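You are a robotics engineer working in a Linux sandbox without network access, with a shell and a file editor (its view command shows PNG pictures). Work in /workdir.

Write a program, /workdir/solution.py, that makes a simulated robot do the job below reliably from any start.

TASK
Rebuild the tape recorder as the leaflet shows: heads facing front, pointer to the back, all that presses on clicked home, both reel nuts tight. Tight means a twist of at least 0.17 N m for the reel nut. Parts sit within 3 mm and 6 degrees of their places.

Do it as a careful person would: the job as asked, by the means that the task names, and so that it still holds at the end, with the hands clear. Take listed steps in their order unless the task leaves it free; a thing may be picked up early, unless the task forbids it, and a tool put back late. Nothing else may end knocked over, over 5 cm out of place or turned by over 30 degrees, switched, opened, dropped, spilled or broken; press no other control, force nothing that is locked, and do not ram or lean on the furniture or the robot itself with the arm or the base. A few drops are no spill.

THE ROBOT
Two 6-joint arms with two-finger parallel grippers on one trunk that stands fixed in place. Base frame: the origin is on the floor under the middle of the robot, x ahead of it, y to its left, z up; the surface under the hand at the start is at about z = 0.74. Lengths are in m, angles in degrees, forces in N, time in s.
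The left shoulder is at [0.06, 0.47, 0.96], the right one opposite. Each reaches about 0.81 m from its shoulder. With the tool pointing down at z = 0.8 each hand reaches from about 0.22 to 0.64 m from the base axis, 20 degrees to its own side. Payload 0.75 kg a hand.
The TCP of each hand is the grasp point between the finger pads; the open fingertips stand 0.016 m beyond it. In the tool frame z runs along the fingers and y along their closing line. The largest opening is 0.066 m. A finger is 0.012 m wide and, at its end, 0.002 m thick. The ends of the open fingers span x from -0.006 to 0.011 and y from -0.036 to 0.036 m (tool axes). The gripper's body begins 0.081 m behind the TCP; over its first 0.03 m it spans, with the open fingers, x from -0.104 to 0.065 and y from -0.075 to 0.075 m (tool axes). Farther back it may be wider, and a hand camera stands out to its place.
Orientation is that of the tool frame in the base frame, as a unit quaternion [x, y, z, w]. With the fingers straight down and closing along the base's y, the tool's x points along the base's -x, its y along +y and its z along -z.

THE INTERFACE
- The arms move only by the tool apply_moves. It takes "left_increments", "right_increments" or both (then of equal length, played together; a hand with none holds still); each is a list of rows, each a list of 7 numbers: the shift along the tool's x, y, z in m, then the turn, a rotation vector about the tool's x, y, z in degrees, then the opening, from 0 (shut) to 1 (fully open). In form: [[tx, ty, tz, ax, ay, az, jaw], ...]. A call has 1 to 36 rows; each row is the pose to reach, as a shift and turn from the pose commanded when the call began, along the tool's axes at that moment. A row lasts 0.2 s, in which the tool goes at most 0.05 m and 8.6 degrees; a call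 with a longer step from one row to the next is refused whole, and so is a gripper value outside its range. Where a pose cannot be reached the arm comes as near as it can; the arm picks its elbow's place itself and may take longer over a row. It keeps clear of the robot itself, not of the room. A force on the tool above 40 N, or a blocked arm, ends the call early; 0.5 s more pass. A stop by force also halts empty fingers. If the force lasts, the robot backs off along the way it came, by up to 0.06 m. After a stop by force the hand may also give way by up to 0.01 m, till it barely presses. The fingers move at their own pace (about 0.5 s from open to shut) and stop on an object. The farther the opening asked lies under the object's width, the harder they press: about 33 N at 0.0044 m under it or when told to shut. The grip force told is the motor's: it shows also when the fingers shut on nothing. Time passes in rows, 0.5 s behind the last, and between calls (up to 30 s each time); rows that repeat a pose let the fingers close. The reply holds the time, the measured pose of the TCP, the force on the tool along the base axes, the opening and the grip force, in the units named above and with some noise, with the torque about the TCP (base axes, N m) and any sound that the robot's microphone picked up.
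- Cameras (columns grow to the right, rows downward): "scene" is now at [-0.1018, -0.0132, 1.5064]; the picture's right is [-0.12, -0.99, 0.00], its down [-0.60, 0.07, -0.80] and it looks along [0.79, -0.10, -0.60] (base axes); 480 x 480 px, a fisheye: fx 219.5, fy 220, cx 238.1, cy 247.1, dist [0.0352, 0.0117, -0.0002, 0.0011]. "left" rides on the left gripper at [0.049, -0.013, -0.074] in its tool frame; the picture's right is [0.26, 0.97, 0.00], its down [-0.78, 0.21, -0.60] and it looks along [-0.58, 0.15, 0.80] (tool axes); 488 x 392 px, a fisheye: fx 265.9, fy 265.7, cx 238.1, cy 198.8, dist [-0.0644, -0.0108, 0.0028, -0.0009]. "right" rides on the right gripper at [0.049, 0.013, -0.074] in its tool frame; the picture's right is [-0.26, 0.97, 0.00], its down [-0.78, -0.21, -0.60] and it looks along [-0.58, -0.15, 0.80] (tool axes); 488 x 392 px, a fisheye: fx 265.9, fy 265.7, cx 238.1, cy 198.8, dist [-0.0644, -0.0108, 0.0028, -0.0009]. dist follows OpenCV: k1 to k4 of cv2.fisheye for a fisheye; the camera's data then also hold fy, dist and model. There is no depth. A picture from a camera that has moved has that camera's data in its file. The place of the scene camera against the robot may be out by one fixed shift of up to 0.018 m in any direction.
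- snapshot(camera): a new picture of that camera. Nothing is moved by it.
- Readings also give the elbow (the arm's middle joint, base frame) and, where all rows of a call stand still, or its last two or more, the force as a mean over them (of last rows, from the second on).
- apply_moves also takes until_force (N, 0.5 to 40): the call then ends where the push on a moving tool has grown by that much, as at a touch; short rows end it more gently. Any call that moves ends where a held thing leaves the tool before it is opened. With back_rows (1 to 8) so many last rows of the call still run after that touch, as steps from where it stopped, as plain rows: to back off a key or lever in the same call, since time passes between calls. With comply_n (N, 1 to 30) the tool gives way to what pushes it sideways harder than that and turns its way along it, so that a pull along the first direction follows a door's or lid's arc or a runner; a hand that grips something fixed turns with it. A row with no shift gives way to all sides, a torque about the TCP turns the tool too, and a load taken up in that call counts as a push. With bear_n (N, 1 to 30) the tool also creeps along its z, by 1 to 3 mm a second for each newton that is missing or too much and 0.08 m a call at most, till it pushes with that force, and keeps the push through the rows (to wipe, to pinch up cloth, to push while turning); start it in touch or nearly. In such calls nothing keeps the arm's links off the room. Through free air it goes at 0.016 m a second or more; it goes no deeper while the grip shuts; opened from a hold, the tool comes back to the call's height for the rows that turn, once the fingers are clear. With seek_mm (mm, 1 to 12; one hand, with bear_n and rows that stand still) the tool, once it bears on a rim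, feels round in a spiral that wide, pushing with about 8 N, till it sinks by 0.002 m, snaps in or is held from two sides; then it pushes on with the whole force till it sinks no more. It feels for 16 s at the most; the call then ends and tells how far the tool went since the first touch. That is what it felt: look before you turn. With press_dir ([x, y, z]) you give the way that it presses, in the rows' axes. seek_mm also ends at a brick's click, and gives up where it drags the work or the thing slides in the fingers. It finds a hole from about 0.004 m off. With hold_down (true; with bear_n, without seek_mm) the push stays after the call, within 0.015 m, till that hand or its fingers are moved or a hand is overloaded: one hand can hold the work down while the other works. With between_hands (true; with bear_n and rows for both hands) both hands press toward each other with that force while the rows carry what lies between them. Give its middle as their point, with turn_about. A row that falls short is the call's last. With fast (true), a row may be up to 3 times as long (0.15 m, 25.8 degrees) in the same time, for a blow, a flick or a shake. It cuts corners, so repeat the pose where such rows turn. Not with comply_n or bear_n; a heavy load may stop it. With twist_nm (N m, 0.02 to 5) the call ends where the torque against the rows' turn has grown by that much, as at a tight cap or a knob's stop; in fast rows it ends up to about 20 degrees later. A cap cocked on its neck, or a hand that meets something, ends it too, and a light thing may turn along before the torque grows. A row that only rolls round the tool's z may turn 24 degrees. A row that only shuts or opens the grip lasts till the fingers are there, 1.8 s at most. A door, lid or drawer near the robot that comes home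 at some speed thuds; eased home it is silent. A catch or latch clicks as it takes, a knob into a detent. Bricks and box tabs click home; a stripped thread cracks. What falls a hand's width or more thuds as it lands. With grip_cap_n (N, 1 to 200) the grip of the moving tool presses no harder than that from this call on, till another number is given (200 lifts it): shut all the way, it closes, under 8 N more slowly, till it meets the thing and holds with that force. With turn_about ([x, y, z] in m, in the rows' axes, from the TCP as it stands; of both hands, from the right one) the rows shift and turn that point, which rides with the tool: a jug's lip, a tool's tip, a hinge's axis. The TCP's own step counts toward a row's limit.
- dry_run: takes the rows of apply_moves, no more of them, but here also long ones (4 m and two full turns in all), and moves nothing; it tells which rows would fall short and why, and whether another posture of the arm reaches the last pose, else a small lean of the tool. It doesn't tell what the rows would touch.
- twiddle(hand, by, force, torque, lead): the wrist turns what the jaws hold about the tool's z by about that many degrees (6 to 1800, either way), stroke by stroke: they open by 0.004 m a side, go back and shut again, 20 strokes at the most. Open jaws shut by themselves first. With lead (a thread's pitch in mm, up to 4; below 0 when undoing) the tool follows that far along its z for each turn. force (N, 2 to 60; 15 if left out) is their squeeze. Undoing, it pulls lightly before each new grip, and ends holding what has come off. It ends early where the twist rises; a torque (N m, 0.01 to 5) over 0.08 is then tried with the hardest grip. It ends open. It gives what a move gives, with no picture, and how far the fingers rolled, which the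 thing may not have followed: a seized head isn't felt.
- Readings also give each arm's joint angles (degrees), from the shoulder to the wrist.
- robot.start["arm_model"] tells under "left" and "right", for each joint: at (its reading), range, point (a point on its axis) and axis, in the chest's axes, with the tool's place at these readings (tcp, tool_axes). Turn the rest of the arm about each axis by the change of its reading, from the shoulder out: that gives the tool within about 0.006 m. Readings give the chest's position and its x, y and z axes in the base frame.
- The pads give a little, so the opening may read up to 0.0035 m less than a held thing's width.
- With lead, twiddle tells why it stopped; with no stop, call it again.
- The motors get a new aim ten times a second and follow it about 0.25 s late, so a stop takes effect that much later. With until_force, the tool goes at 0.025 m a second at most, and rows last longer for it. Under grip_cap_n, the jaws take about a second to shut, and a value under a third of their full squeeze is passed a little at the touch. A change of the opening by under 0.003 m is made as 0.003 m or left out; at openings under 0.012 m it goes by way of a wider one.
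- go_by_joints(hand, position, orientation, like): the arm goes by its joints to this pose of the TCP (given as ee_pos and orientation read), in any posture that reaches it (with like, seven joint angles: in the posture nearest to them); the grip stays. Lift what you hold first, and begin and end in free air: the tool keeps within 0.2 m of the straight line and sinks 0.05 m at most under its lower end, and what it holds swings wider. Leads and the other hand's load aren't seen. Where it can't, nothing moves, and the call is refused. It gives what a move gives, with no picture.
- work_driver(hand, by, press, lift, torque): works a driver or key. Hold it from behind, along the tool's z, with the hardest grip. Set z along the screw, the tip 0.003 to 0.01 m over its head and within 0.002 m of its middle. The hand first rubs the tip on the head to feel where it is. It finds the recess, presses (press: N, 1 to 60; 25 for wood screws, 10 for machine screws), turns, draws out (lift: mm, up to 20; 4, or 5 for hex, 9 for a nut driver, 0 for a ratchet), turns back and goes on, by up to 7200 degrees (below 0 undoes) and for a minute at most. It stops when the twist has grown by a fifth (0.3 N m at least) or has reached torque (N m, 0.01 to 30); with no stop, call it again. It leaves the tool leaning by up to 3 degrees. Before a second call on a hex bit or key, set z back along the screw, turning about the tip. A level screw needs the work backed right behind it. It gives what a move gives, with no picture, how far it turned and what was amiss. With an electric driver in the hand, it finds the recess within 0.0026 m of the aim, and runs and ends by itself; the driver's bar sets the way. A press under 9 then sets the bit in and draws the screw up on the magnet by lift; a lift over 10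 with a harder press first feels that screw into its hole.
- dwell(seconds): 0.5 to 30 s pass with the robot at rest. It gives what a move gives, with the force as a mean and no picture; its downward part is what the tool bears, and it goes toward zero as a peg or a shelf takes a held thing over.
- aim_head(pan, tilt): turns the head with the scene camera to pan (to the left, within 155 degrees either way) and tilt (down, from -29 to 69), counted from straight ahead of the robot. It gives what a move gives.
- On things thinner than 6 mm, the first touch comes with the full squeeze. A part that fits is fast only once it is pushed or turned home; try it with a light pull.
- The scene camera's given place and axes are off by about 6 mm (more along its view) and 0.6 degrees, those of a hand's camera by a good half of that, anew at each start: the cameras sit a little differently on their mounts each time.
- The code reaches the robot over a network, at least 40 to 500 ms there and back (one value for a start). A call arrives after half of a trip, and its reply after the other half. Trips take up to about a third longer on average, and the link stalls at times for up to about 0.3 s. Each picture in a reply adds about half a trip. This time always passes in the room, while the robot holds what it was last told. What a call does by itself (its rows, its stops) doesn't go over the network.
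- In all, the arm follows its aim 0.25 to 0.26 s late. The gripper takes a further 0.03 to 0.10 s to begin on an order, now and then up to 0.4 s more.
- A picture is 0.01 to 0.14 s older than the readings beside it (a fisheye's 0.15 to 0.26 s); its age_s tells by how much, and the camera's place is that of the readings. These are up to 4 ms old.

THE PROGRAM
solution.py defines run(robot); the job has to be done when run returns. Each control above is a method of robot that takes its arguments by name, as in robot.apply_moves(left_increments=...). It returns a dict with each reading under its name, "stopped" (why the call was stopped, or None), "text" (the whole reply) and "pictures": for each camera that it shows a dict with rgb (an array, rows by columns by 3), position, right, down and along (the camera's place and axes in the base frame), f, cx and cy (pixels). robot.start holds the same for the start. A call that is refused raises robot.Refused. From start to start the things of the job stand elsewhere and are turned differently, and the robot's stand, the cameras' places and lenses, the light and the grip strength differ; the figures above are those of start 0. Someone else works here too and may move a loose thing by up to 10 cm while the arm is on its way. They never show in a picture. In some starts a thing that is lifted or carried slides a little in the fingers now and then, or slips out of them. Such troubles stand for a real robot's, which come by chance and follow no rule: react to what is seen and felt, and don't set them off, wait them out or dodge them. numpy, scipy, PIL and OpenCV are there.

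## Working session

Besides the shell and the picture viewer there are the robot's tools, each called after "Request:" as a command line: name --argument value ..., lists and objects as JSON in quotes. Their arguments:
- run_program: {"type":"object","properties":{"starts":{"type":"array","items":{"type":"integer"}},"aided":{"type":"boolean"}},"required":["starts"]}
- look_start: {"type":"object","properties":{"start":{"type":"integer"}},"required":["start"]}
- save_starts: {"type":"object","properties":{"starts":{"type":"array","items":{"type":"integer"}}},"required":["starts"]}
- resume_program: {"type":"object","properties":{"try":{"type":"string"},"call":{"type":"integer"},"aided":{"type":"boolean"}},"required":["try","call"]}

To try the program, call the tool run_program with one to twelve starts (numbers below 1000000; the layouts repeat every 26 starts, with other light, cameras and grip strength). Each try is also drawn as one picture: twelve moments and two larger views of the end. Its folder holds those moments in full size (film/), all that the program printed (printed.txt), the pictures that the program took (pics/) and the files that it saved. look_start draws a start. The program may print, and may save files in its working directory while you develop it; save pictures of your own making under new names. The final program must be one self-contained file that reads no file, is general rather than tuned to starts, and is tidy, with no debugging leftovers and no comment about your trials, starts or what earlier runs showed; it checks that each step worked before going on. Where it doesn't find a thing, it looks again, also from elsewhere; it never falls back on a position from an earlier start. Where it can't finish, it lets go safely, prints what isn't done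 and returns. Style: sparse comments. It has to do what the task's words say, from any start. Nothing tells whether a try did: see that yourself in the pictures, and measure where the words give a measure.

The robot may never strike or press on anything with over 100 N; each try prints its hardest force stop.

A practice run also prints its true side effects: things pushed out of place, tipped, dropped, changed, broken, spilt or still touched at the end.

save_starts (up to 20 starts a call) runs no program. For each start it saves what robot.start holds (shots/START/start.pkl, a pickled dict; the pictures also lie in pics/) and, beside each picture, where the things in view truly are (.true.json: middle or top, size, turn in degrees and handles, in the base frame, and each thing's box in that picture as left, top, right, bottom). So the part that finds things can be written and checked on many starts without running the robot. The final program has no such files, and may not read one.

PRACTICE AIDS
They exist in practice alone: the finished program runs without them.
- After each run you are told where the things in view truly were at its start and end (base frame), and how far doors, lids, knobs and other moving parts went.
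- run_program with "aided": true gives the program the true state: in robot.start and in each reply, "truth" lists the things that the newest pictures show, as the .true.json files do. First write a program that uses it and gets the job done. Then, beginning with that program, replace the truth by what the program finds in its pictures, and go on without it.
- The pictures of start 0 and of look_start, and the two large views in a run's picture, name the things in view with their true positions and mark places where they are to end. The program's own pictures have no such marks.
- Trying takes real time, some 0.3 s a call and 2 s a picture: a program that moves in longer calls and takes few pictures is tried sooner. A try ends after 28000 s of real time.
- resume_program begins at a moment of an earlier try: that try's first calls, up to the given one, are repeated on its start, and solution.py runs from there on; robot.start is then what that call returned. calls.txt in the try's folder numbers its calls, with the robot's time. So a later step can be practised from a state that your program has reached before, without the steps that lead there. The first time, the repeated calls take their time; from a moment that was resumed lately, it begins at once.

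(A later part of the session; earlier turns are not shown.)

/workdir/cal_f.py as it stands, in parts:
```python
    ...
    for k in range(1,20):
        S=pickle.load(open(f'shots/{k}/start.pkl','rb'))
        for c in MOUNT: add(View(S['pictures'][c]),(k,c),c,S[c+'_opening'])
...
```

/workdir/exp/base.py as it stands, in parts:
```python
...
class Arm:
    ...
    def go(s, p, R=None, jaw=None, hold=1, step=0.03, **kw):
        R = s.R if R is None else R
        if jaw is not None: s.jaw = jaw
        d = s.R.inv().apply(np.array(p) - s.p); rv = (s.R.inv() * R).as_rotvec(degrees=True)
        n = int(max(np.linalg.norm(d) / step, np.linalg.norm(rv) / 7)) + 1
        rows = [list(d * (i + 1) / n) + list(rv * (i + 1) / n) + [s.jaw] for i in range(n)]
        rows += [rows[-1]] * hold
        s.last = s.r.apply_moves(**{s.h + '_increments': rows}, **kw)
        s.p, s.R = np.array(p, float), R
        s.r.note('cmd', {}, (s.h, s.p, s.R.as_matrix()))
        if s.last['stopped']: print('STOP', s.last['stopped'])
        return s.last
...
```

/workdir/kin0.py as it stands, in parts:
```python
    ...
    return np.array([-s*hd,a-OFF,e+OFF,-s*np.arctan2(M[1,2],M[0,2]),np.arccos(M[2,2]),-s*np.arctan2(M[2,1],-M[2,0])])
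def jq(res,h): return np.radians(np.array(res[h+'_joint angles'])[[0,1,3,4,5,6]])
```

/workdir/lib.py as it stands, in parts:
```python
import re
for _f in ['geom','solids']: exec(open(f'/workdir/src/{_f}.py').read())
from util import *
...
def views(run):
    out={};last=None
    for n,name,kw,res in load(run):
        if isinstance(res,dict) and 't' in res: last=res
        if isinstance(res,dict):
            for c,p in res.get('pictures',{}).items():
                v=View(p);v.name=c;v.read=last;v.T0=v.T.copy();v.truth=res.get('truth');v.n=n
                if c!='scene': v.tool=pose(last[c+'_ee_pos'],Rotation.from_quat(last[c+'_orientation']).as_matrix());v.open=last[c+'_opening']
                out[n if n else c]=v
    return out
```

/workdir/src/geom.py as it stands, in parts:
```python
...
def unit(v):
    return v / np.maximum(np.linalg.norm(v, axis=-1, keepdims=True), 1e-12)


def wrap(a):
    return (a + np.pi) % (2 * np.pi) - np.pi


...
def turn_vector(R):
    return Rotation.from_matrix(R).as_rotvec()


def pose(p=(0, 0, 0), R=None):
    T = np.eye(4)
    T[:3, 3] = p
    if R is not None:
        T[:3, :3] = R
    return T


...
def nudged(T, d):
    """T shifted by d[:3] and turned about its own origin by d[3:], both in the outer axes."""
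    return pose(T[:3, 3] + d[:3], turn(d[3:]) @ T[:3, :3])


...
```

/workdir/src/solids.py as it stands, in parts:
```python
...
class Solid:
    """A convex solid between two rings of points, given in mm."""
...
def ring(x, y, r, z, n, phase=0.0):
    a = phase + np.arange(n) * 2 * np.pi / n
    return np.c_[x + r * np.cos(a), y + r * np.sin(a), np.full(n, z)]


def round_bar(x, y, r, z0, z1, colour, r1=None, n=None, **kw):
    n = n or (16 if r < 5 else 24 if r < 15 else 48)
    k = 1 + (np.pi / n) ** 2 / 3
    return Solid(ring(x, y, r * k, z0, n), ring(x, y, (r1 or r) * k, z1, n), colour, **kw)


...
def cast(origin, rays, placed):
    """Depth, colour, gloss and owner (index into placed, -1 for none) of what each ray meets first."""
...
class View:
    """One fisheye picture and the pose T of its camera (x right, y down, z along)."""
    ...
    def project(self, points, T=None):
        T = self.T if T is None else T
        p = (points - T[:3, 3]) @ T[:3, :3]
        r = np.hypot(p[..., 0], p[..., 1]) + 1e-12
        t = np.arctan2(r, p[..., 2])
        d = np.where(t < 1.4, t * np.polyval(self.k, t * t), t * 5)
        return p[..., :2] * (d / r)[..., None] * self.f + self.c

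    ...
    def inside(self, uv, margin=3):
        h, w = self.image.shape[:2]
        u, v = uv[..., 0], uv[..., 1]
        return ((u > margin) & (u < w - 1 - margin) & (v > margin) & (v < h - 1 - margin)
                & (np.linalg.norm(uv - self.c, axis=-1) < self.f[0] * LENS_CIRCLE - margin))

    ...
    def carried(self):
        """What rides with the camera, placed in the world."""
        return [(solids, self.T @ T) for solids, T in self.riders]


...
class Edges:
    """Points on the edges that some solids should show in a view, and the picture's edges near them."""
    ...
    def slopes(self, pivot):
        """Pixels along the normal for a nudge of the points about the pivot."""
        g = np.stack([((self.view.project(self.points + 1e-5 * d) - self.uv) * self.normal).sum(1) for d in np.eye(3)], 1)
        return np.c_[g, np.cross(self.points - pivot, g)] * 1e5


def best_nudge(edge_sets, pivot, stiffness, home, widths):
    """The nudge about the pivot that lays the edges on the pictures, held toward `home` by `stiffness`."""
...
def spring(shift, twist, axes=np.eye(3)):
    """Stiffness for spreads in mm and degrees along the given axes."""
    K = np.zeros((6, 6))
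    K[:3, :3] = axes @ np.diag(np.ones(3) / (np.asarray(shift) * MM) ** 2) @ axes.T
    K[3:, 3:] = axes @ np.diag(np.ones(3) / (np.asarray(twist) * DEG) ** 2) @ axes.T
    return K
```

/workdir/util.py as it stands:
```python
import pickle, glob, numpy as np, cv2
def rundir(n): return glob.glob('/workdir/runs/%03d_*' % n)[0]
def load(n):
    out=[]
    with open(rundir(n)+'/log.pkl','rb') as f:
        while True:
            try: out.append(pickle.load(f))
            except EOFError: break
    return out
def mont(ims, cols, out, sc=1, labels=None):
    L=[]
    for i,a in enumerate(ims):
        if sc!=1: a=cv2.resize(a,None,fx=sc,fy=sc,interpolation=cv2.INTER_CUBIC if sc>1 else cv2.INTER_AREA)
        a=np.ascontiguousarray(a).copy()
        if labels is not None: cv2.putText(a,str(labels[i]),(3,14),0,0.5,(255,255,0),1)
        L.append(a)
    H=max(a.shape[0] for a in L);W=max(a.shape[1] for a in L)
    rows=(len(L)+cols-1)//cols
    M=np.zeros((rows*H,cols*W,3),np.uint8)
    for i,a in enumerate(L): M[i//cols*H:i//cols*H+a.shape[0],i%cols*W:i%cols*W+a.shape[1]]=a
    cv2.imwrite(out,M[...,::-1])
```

```bash
cd /workdir
cat > src/models.py <<'E'


# ---------------------------------------------------------------- the bench, in mm

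# The bench frame has its origin on the mat under the middle of the deck, x away from the robot.
DECK = 68.0
TABLE = -11.0
MAT = (-197.7, 138.0, -388.5, 388.5)
BLOCK = 9.7
HEAD_X, HEAD_Y = -49.0, (38.0, 8.0, -22.0)
COVER_AT = (-52.0, 8.0)
POSTS = ((-30.0, 116.0), (-30.0, -116.0), (-68.0, -80.0))
SHAFT = (-86.1, 112.0)
SPINDLES = ((52.2, 68.0), (52.2, -68.0))

BLACK, DARK, GREY, STEEL = (28, 27, 25), (50, 46, 45), (100, 93, 88), (150, 142, 128)
CREAM, WHITE, TEAL, BRASS = (238, 222, 182), (242, 236, 222), (72, 140, 135), (170, 130, 40)
RED, BLUE = (210, 60, 50), (80, 110, 195)


def recorder():
    d = DECK
    s = [box(-110, 110, -140, 140, d - 1, d, CREAM), box(-115, 115, -145, 145, 3, d - 1, DARK, trust=0),
         box(-63.9, -39.5, -35.2, 51.1, d, d + BLOCK, (135, 132, 116)),
         box(-106, -80.3, -16.5, 32.5, d, d + 4.5, DARK), box(-103.3, -83, -14.1, 30.1, d + 4.5, d + 4.8, WHITE),
         round_bar(-49.4, -80, 5.8, d, d + 5.8, DARK), round_bar(-49.4, -80, 2.6, d, d + 27.7, STEEL, shiny=True),
         Solid(ring(*SHAFT, 7.1, d, 6), ring(*SHAFT, 7.1, d + 2.9, 6), BRASS, shiny=True),
         round_bar(*SHAFT, 2.9, d, d + 12.6, BRASS, shiny=True)]
    for y, colour in zip(HEAD_Y, ((75, 68, 62), RED, BLUE)):
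        s += [round_bar(HEAD_X, y + k, 1.6, d + BLOCK, d + BLOCK + 0.03, BLACK) for k in (-4.5, 4.5)]
        s.append(box(-69.9, -66.1, y - 8, y + 8, d, d + 0.03, colour))
    steps = [(p, 3.8, 23, 2.9, 35.2) for p in SPINDLES] + [(p, 5.8, 12.2, 2.9, 33.9) for p in POSTS]
    steps += [((COVER_AT[0], COVER_AT[1] + k), 4.7, 18.7, 2.4, 26.9) for k in (-52.1, 52.1)]
    for p, r0, z0, r1, z1 in steps:
        s += [round_bar(*p, r0, d, d + z0, STEEL, shiny=True), round_bar(*p, r1, d + z0, d + z1, STEEL, shiny=True)]
    return s + [round_bar(*p, 9.9, d, d + 0.8, DARK) for p in SPINDLES]


BENCH = recorder() + [
    box(*MAT, TABLE, 0, (150, 130, 100), top=TEAL), box(-228, 500, -700, 700, -40, TABLE, (178, 166, 156), trust=0),
    box(-195.2, -178.9, -42.3, 42.3, 0, 0.05, WHITE), box(-66.3, -42.1, 238.5, 343, 0, 8, WHITE, trust=0.3)]


def finger(s):
    """The finger on the tool's side s, with the gripper shut."""
    def section(z, x0, x1, y0, y1):
        return [(x0, s * y0, z), (x1, s * y0, z), (x1, s * y1, z), (x0, s * y1, z)]
    tip, waist = section(16, -0.65, 9.24, -0.11, 1.67), section(-37.9, -20.31, 19.7, 5.4, 25.72)
    lobe = [ring(17.96, -49.5, 9.88, s * y, 20)[:, [0, 2, 1]] for y in (7.3, 26.58)]
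    return [Solid(tip, waist, BLACK), Solid(waist, section(-55.9, -26.88, 21, 7.24, 27.7), BLACK),
            Solid(*lobe, BLACK, trust=0.5),
            Solid(section(-55.9, -26, 25, 8, 27), section(-85, -26, 25, 9, 27), BLACK, trust=0)]


FINGERS = (finger(1), finger(-1))
JAW = 0.066


def fingers(opening):
    return [(FINGERS[0], pose([0, opening / 2, 0])), (FINGERS[1], pose([0, -opening / 2, 0]))]
E
cat > src/arm.py <<'E'


# ---------------------------------------------------------------- arms

UPPER_ARM, ELBOW_KINK, FOREARM, HAND = np.hypot(0.3, 0.06), np.arctan2(0.06, 0.3), 0.3, 0.1997
JOINT_LOW = np.array([-170, -95, 30, -168, 16, -168]) * DEG
JOINT_HIGH = np.array([170, 66, 160, 168, 120, 168]) * DEG


def about_z(a):
    return np.array([[np.cos(a), -np.sin(a), 0], [np.sin(a), np.cos(a), 0], [0, 0, 1]])


def about_y(a):
    return np.array([[np.cos(a), 0, np.sin(a)], [0, 1, 0], [-np.sin(a), 0, np.cos(a)]])


def slopes_of(function, x):
    """How the pose function(x) is nudged by each entry of x."""
    T = function(x)
    return np.stack([gap(T, function(x + 1e-5 * e)) for e in np.eye(len(x))], 1) * 1e5


class Arm:
    """One arm: its readings, its calibration against the bench and the slack of its joints."""

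    def __init__(self, robot, name, bench):
        self.robot, self.name, self.side = robot, name, 1 if name == 'left' else -1
        self.shoulder = np.array(robot.start['arm_model'][name]['point'][1]) + robot.start['chest position']
        self.base = inv(bench)
        # Six joint offsets, then a nudge of the whole arm about its shoulder.
        self.errors = np.zeros(12)
        self.doubt = np.diag(np.r_[np.array([1.5, 1.5, 1.5, 4, 4, 4]) * DEG, np.array([20, 20, 8]) * MM,
                                   np.array([0.3, 0.3, 1.5]) * DEG] ** 2)
        self.drift = np.zeros(6)
        self.slack = np.array([0.3, 0.75, 0.6, 0.3, 0.15, 0.4]) * DEG
        self.sag = np.array([0, -1.1, -0.45, 0, -0.1, 0]) * DEG
        self.jaw, self.held = 1.0, None
        self.read(robot.start)
        self.aim = self.chain(self.q + self.sag)
        self.told_mount = inv(self.chain(self.q)) @ View(robot.start['pictures'][name]).T
        self.mount = self.told_mount.copy()

    def chain(self, q, links=False):
        """The tool in the base frame, as the motors tell it."""
        swing = about_z(-self.side * q[0])
        elbow = self.shoulder + swing @ about_y(q[1] + ELBOW_KINK)[:, 2] * UPPER_ARM
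        fore = swing @ about_y(q[1] + q[2])
        wrist = elbow + fore[:, 2] * FOREARM
        R = fore @ about_z(-self.side * q[3]) @ about_y(q[4]) @ about_z(-self.side * q[5])
        return (elbow, wrist) if links else pose(wrist + R[:, 2] * HAND, R)

    def stand(self, errors):
        return self.base @ nudged(pose(self.shoulder), errors[6:]) @ pose(-self.shoulder)

    def place(self, q, errors=None):
        """The tool on the bench at joint readings q."""
        errors = self.errors if errors is None else errors
        return self.stand(errors) @ self.chain(q + errors[:6])

    @property
    def tool(self):
        return nudged(self.place(self.q), self.drift)

    def joints(self, tools):
        """Joint readings that put the tool at these poses; nan where they are out of reach."""
        T = inv(self.stand(self.errors)) @ np.asarray(tools)
        R = T[..., :3, :3]
        d = T[..., :3, 3] - R[..., 2] * HAND - self.shoulder
        heading, flat = np.arctan2(d[..., 1], d[..., 0]), np.hypot(d[..., 0], d[..., 1])
        c = ((d * d).sum(-1) - UPPER_ARM ** 2 - FOREARM ** 2) / (2 * UPPER_ARM * FOREARM)
        bend = np.arccos(np.where(np.abs(c) < 1, c, np.nan))
        lift = np.arctan2(flat, d[..., 2]) - np.arctan2(FOREARM * np.sin(bend), UPPER_ARM + FOREARM * np.cos(bend))
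        ch, sh, cp, sp = np.cos(heading), np.sin(heading), np.cos(lift + bend), np.sin(lift + bend)
        M = np.stack([np.stack([ch * cp, sh * cp, -sp], -1), np.stack([-sh, ch, 0 * ch], -1),
                      np.stack([ch * sp, sh * sp, cp], -1)], -2) @ R
        q = np.stack([-self.side * heading, lift - ELBOW_KINK, bend + ELBOW_KINK,
                      -self.side * np.arctan2(M[..., 1, 2], M[..., 0, 2]), np.arccos(np.clip(M[..., 2, 2], -1, 1)),
                      -self.side * np.arctan2(M[..., 2, 1], -M[..., 2, 0])], -1)
        return wrap(q - self.errors[:6])

    def reaches(self, tools):
        q = self.joints(tools)
        return ((q > JOINT_LOW) & (q < JOINT_HIGH)).all(-1)

    def match(self, q, T):
        """Sharpen the rounded joint readings q with the finer tool reading T."""
        J = slopes_of(self.chain, q) * np.repeat([1 / 0.05 / MM, 1 / 0.04 / DEG], 3)[:, None]
        miss = gap(self.chain(q), T) * np.repeat([1 / 0.05 / MM, 1 / 0.04 / DEG], 3)
        return q + np.linalg.solve(J.T @ J + np.eye(6) / (0.3 * DEG) ** 2, J.T @ miss)

    def read(self, reply):
        n = self.name
        T = pose(reply[n + '_ee_pos'], Rotation.from_quat(reply[n + '_orientation']).as_matrix())
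        self.q = self.match(np.array(reply[n + '_joint angles'])[[0, 1, 3, 4, 5, 6]] * DEG, T)
        self.opening, self.squeeze = reply[n + '_opening'], reply[n + '_gripper_force']
        self.force = self.base[:3, :3] @ reply.get(n + '_mean force', reply[n + '_wrist_force'])
        self.torque = self.base[:3, :3] @ reply[n + '_torque']
        self.reply = reply

    def send(self, aims, jaws, **options):
        """Command these tool poses (base frame); steps that are too long are divided."""
        path, last = [], self.aim
        for T, jaw in zip(aims, jaws):
            d = gap(last, T)
            n = int(max(np.linalg.norm(d[:3]) / 0.047, np.linalg.norm(d[3:]) / (8.2 * DEG))) + 1
            path += [(nudged(last, d * (i + 1) / n), jaw) for i in range(n)]
            last = T
        for i in range(0, len(path), 36):
            steps = [(inv(self.aim) @ T, jaw) for T, jaw in path[i:i + 36]]
            rows = [[*S[:3, 3], *(turn_vector(S[:3, :3]) / DEG), jaw] for S, jaw in steps]
            self.read(self.robot.apply_moves(**{self.name + '_increments': np.round(rows, 6).tolist()}, **options))
            self.aim, self.jaw = path[i:i + 36][-1]
            if self.reply['stopped'] or 'out of reach' in self.reply['text']:
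                self.aim = self.chain(self.q + self.sag)
                return False
        return True

    def follow(self, path, jaw=None, rest=1, **options):
        """Go through these joint readings, leading each joint by its slack."""
        path = np.asarray(path)
        steps = np.diff(np.vstack([self.q, path]), axis=0)
        lead = np.clip(steps / (0.03 * DEG), -1, 1)
        aims = [self.chain(q) for q in path + self.sag + lead * self.slack]
        aims += aims[-1:] * rest
        before = self.q
        done = self.send(aims, [self.jaw if jaw is None else jaw] * len(aims), **options)
        if done and not options:
            last_leg = self.q - (before if len(path) < 4 else path[-4])
            sliding = (np.abs(lead[-1]) == 1) & (last_leg * lead[-1] > 0.08 * DEG)
            self.sag += np.where(sliding, path[-1] - self.q, 0)
        return done

    def line(self, T, step=0.025):
        """Joint readings along the straight way to T, slowing down toward its end."""
        start = self.tool
        d = gap(start, T)
        n = int(max(np.linalg.norm(d[:3]) / step, np.linalg.norm(d[3:]) / (7 * DEG))) + 1
        parts = np.arange(1, n + 1) / n
        if np.linalg.norm(d[:3]) / n > 0.008:
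            parts = np.r_[parts[:-1], 1 - 0.3 / n, 1]
        return self.joints([nudged(nudged(start, d * p), -self.drift) for p in parts])

    def go(self, T, step=0.025, **options):
        path = self.line(T, step)
        if np.isnan(path).any():
            raise Trouble('%s hand cannot reach' % self.name)
        return self.follow(path, **options)

    def picture(self):
        view = View(self.robot.snapshot(camera=self.name)['pictures'][self.name])
        self.q = self.match(self.q, view.T @ inv(self.told_mount))
        return self.placed(view)

    def placed(self, view):
        view.T = self.tool @ self.mount
        view.riders = [(solids, inv(self.mount) @ T) for solids, T in fingers(self.opening)]
        return view

    def find_mount(self, view):
        """The camera sits a little differently each time: find its place from the fingers' outline."""
        view.T = self.mount
        for reach, widths in ((30, (18, 12)), (20, (10, 7)), (12, (6, 4)), (6, (3, 2)), (4, (1.5, 1))):
            edges = Edges(view, fingers(self.opening), [], reach)
            d, _ = best_nudge([edges], view.T[:3, 3], spring(3, 0.25), -gap(view.T, self.told_mount), widths)
            view.T = nudged(view.T, -d)
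        self.mount = view.T

    def expected(self):
        """The camera's pose by the joints, its slopes by the calibration and how sure it is."""
        def camera(errors):
            return self.place(self.q, errors) @ self.mount
        J = slopes_of(camera, self.errors)
        return camera(self.errors), J, J @ self.doubt @ J.T + np.linalg.inv(spring(0.9, 0.22))

    def learn(self, camera, gained):
        """Take in a camera pose fitted under the expected one; `gained` is the picture's share of the stiffness."""
        guess, J, spread = self.expected()
        gain = self.doubt @ J.T @ np.linalg.inv(spread)
        self.errors = self.errors + gain @ gap(guess, camera)
        self.doubt = self.doubt - gain @ (spread - np.linalg.inv(np.linalg.inv(spread) + gained)) @ gain.T
        self.doubt += np.diag(np.r_[np.full(6, 0.01 * DEG), np.full(3, 0.05 * MM), np.zeros(3)] ** 2)
        self.drift = gap(self.place(self.q), camera @ inv(self.mount))


class Trouble(Exception):
    """A step did not work as planned."""
E
cat > src/locate.py <<'E'


# ---------------------------------------------------------------- finding the bench

def mat_colour(rgb):
    """From 0 to 1: how much a colour is that of the teal mat."""
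    r, g, b = np.moveaxis(rgb + 12, -1, 0)
    return np.clip((np.minimum(g, b * 1.12) / r - 1.12) / 0.2, 0, 1)


def mat_samples(eye, hiders=()):
    """Points in and round the mat, with +1 where the eye should see the mat and -1 where not."""
    x, y = np.meshgrid(np.arange(-0.25, 0.2, 0.012), np.arange(-0.45, 0.45, 0.012))
    points = np.c_[x.ravel(), y.ravel(), np.zeros(x.size)]
    rays = unit(points - eye)
    on_mat = mat_colour(cast(eye, rays, [(BENCH, np.eye(4))])[1]) > 0.5
    free = cast(eye, rays, list(hiders))[3] < 0
    return points[free], np.where(on_mat, 1.0, -1.0)[free]


def mat_agreement(view, teal, points, signs, cameras):
    scores = []
    for T in cameras:
        uv = view.project(points, T)
        seen = view.inside(uv)
        u, v = uv[seen].round().astype(int).T
        scores.append(teal[v, u] @ signs[seen])
    return np.array(scores)


def find_bench(view):
    """The bench frame in the base frame, roughly, from the scene camera."""
    teal = cv2.GaussianBlur(mat_colour(view.image), (0, 0), 1.5) - 0.3
    best = np.array([0.5, 0.0, 0.0])
    for span, n in (((0.2, 0.3, 0.0), (11, 15, 1)), ((0.04, 0.04, 0.3), (5, 5, 9)), ((0.02, 0.02, 0.06), (7, 7, 7))):
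        grid = np.stack(np.meshgrid(*[np.linspace(-s, s, k) for s, k in zip(span, n)]), -1).reshape(-1, 3) + best
        frames = [pose([x, y, 0.751], about_z(a)) for x, y, a in np.vstack([best, grid])]
        points, signs = mat_samples((inv(frames[0]) @ view.T)[:3, 3])
        best = grid[mat_agreement(view, teal, points, signs, [inv(F) @ view.T for F in frames[1:]]).argmax()]
    return pose([*best[:2], 0.751], about_z(best[2]))


def rough_camera(view):
    """Turn a camera that is several degrees off until the mat lies where it should."""
    h, w = view.image.shape[:2]
    uv = np.stack(np.meshgrid(np.arange(0, w, 4), np.arange(0, h, 4)), -1)
    free = cast(view.T[:3, 3], view.rays(uv.reshape(-1, 2)), view.carried())[3].reshape(uv.shape[:2]) < 0
    teal = cv2.GaussianBlur(mat_colour(view.image) - 0.4, (0, 0), 2) * cv2.resize(free.astype(np.float32), (w, h))
    points, signs = mat_samples(view.T[:3, 3])
    for span in (7.5, 2.5):
        steps = np.linspace(-span, span, 7) * DEG
        turns = np.stack(np.meshgrid(steps, steps, steps), -1).reshape(-1, 3)
        cameras = [nudged(view.T, np.r_[0, 0, 0, t]) for t in turns]
        view.T = cameras[mat_agreement(view, teal, points, signs, cameras).argmax()]


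def fit_camera(view, guess, spread, known, others, reach):
    """Move the camera until the bench and the known parts lie on the picture. Gives the stiffness and the support."""
    stiffness = np.linalg.inv(spread)
    while True:
        edges = Edges(view, [(BENCH, np.eye(4))] + known, others + view.carried(), reach)
        d, H = best_nudge([edges], view.T[:3, 3], stiffness, -gap(view.T, guess), reach * np.array([0.5, 0.35, 0.25]))
        view.T = nudged(view.T, -d)
        if reach <= 4:
            edges.offset = edges.offset - (edges.slopes(view.T[:3, 3]) @ d)[:, None]
            view.edges = edges
            return H - stiffness, edges.support() / max(edges.weight.sum(), 20)
        reach = max(4, int(reach * 0.55))


def locate(arm, view, known=(), others=()):
    """Fix the camera's place from the picture and let the arm learn from it."""
    guess, _, spread = arm.expected()
    unsure = np.sqrt(np.trace(spread[3:, 3:])) * view.f[0]
    before = view.T
    for wide in (unsure > 8, True):
        view.T = before
        if wide:
            rough_camera(view)
        reach = 24 if wide else int(np.clip(3 * unsure, 7, 24))
        gained, support = fit_camera(view, guess, spread, list(known), list(others), reach)
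        if support > 0.5:
            arm.learn(view.T, gained)
            return support
    view.T = before
    return 0.0
E
sed -i "s/for _f in \['geom','solids'\]/for _f in ['geom','solids','models','arm','locate']/" lib.py
cat > t_loc.py <<'E'
from lib import *
import time, json
class R: pass
for k in range(20):
    S=pickle.load(open(f'shots/{k}/start.pkl','rb'));r=R();r.start=S
    red=[t for t in json.load(open(f'shots/{k}/pics/000_scene.true.json'))['things'] if t['name']=='red tape reel'][0]['centre']
    t=time.time();B=find_bench(View(S['pictures']['scene']))
    print(k,(B[:2,3]-np.array(red[:2])+[.0655,.318])*1000,'%.1f'%(turn_vector(B[:3,:3])[2]/DEG),end=' ')
    for h in('left','right'):
        a=Arm(r,h,B);v=View(S['pictures'][h]);a.find_mount(v);a.placed(v);T0=v.T.copy();s=locate(a,v)
        print('| %.2f'%s,(gap(T0,v.T)/np.repeat([MM,DEG],3)).round(1),end=' ')
    print('%.1fs'%(time.time()-t))
E
python3 t_loc.py
```

```text
0 [-3.17 10.24] 0.0 | 0.74 [ 2.3 10.3 -0.   3.9  0.2 -0.4] | 0.71 [-1.4  7.4  6.9  3.4  3.7 -2. ] 0.7s
1 [29.17 18.33] -1.1 | 0.00 [0. 0. 0. 0. 0. 0.] | 0.84 [32.3 22.1  4.3 -1.6  1.8 -2.1] 0.9s
2 [-14.17   4.52] 0.0 | 0.60 [-15.5   2.4   0.2  -2.2   0.8   1.7] | 0.00 [0. 0. 0. 0. 0. 0.] 0.9s
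3 [13.5   2.14] 0.0 | 0.00 [0. 0. 0. 0. 0. 0.] | 0.00 [0. 0. 0. 0. 0. 0.] 1.1s
4 [19.17 18.33] 0.0 | 0.56 [19.8 13.2 -0.7  2.2 -3.1  0.1] | 0.00 [0. 0. 0. 0. 0. 0.] 0.9s
5 [ 12.5  -17.38] 0.0 | 0.72 [ 11.5 -14.6   3.9  -1.7   0.9  -3.2] | 0.00 [0. 0. 0. 0. 0. 0.] 1.0s
6 [25.83 11.19] 1.1 | 0.81 [26.   6.   4.5 -1.   0.5  2.1] | 0.00 [0. 0. 0. 0. 0. 0.] 1.0s
7 [12.5  17.86] 0.0 | 0.00 [0. 0. 0. 0. 0. 0.] | 0.00 [0. 0. 0. 0. 0. 0.] 1.2s
8 [-17.5   10.24] 0.0 | 0.00 [0. 0. 0. 0. 0. 0.] | 0.64 [-18.9  16.9   4.8   2.3   0.2  -2.6] 0.9s
9 [ -7.5  -18.81] 0.0 | 0.00 [0. 0. 0. 0. 0. 0.] | 0.76 [ -3.8 -20.1   2.6  -1.    1.2   0.3] 0.9s
10 [-19.83   4.52] 0.0 | 0.62 [-15.8   6.9   0.1   0.6   1.6   2.3] | 0.00 [0. 0. 0. 0. 0. 0.] 0.9s
11 [ 0.17 10.71] 0.0 | 0.00 [0. 0. 0. 0. 0. 0.] | 0.00 [0. 0. 0. 0. 0. 0.] 1.2s
12 [-7.5  12.14] 0.0 | 0.00 [0. 0. 0. 0. 0. 0.] | 0.00 [0. 0. 0. 0. 0. 0.] 1.2s
13 [-0.83 -2.62] 0.0 | 0.00 [0. 0. 0. 0. 0. 0.] | 0.00 [0. 0. 0. 0. 0. 0.] 1.1s
14 [5.83 4.52] 0.0 | 0.00 [0. 0. 0. 0. 0. 0.] | 0.00 [0. 0. 0. 0. 0. 0.] 1.1s
15 [ 9.17 18.33] 0.0 | 0.00 [0. 0. 0. 0. 0. 0.] | 0.66 [13.3 24.1  3.6  0.5  0.7 -3.6] 0.9s
16 [-4.17  4.05] 0.0 | 0.54 [ 1.1 12.   2.5  1.5  1.7 -2.5] | 0.84 [ 0.6 -0.3  8.   1.6  3.4  0.2] 0.7s
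17 [ 3.5 26.9] 0.0 | 0.73 [ 7.9 28.6  3.5 -0.2  1.9  2.7] | 0.83 [10.4 24.2  4.7 -1.8  2.6 -3.1] 0.7s
18 [-9.83 -9.29] 0.0 | 0.00 [0. 0. 0. 0. 0. 0.] | 0.62 [ -8.7 -12.2   3.1   1.1   1.5  -0.2] 0.9s
19 [-9.83 -4.52] 1.1 | 0.77 [-10.   -3.6   1.4   0.1   1.6  -0.3] | 0.89 [-7.1 -1.6 -2.8 -2.6 -3.8  2.1] 0.7s
```

```bash
cd /workdir && ls -la . src exp runs v | head -120
```

```text
.:
total 168
drwxr-xr-x  9 agent agent  4096 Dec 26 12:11 .
drwxr-xr-x 22 root  root   4096 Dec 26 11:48 ..
-rw-r--r--  1 agent agent  1159 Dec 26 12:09 a1.py
-rw-r--r--  1 agent agent   383 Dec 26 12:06 a2.py
-rw-r--r--  1 agent agent  2144 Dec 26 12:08 ba.py
-rw-r--r--  1 agent agent  4053 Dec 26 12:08 cal_d.py
-rw-r--r--  1 agent agent   699 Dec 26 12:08 cal_d2.py
-rw-r--r--  1 agent agent   568 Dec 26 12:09 cal_d3.py
-rw-r--r--  1 agent agent  1998 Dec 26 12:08 cal_f.py
-rw-r--r--  1 agent agent  1204 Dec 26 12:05 cam0.py
-rw-r--r--  1 agent agent 17202 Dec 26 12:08 deck.pkl
-rw-r--r--  1 agent agent 19577 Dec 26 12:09 deck2.pkl
-rw-r--r--  1 agent agent 18720 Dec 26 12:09 deck3.pkl
drwxr-xr-x  2 agent agent  4096 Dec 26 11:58 exp
-rw-r--r--  1 agent agent  7137 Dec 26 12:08 finger.pkl
-rw-r--r--  1 agent agent  1180 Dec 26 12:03 kin0.py
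-rw-r--r--  1 agent agent  1475 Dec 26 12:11 lib.py
-rw-r--r--  1 agent agent   640 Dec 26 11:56 mont.py
drwxr-xr-x  2 agent agent  4096 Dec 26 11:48 pics
drwxr-xr-x  5 agent agent  4096 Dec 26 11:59 runs
drwxr-xr-x 22 agent agent  4096 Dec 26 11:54 shots
-rw-r--r--  1 agent agent  4266 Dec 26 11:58 solution.py
drwxr-xr-x  2 agent agent  4096 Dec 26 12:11 src
drwxr-xr-x  3 agent agent  4096 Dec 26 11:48 start0
-rw-r--r--  1 agent agent   680 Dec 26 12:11 t_loc.py
-rw-r--r--  1 agent agent   892 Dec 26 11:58 util.py
drwxr-xr-x  2 agent agent  4096 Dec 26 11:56 v

exp:
total 16
drwxr-xr-x 2 agent agent 4096 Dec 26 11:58 .
drwxr-xr-x 9 agent agent 4096 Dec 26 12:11 ..
-rw-r--r-- 1 agent agent 1318 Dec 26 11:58 base.py
-rw-r--r-- 1 agent agent 1682 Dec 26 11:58 e1.py

runs:
total 20
drwxr-xr-x 5 agent agent 4096 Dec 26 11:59 .
drwxr-xr-x 9 agent agent 4096 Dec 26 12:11 ..
drwxr-xr-x 3 agent agent 4096 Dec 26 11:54 002_start1
drwxr-xr-x 4 agent agent 4096 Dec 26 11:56 003_start0
drwxr-xr-x 4 agent agent 4096 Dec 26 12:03 004_start0

src:
total 48
drwxr-xr-x 2 agent agent  4096 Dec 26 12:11 .
drwxr-xr-x 9 agent agent  4096 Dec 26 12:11 ..
-rw-r--r-- 1 agent agent  9330 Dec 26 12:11 arm.py
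-rw-r--r-- 1 agent agent  1266 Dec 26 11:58 dev.py
-rw-r--r-- 1 agent agent  1227 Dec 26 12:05 geom.py
-rw-r--r-- 1 agent agent  3995 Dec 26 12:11 locate.py
-rw-r--r-- 1 agent agent  2959 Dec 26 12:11 models.py
-rw-r--r-- 1 agent agent 11096 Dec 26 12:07 solids.py

v:
total 12840
drwxr-xr-x 2 agent agent    4096 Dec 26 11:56 .
drwxr-xr-x 9 agent agent    4096 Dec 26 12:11 ..
-rw-r--r-- 1 agent agent 2839193 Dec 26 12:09 a.png
-rw-r--r-- 1 agent agent 4630084 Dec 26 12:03 b.png
-rw-r--r-- 1 agent agent 1817523 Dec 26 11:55 h0.png
-rw-r--r-- 1 agent agent 1785116 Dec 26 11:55 h1.png
-rw-r--r-- 1 agent agent 1046590 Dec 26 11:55 s0.png
-rw-r--r-- 1 agent agent 1010122 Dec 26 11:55 s1.png
```

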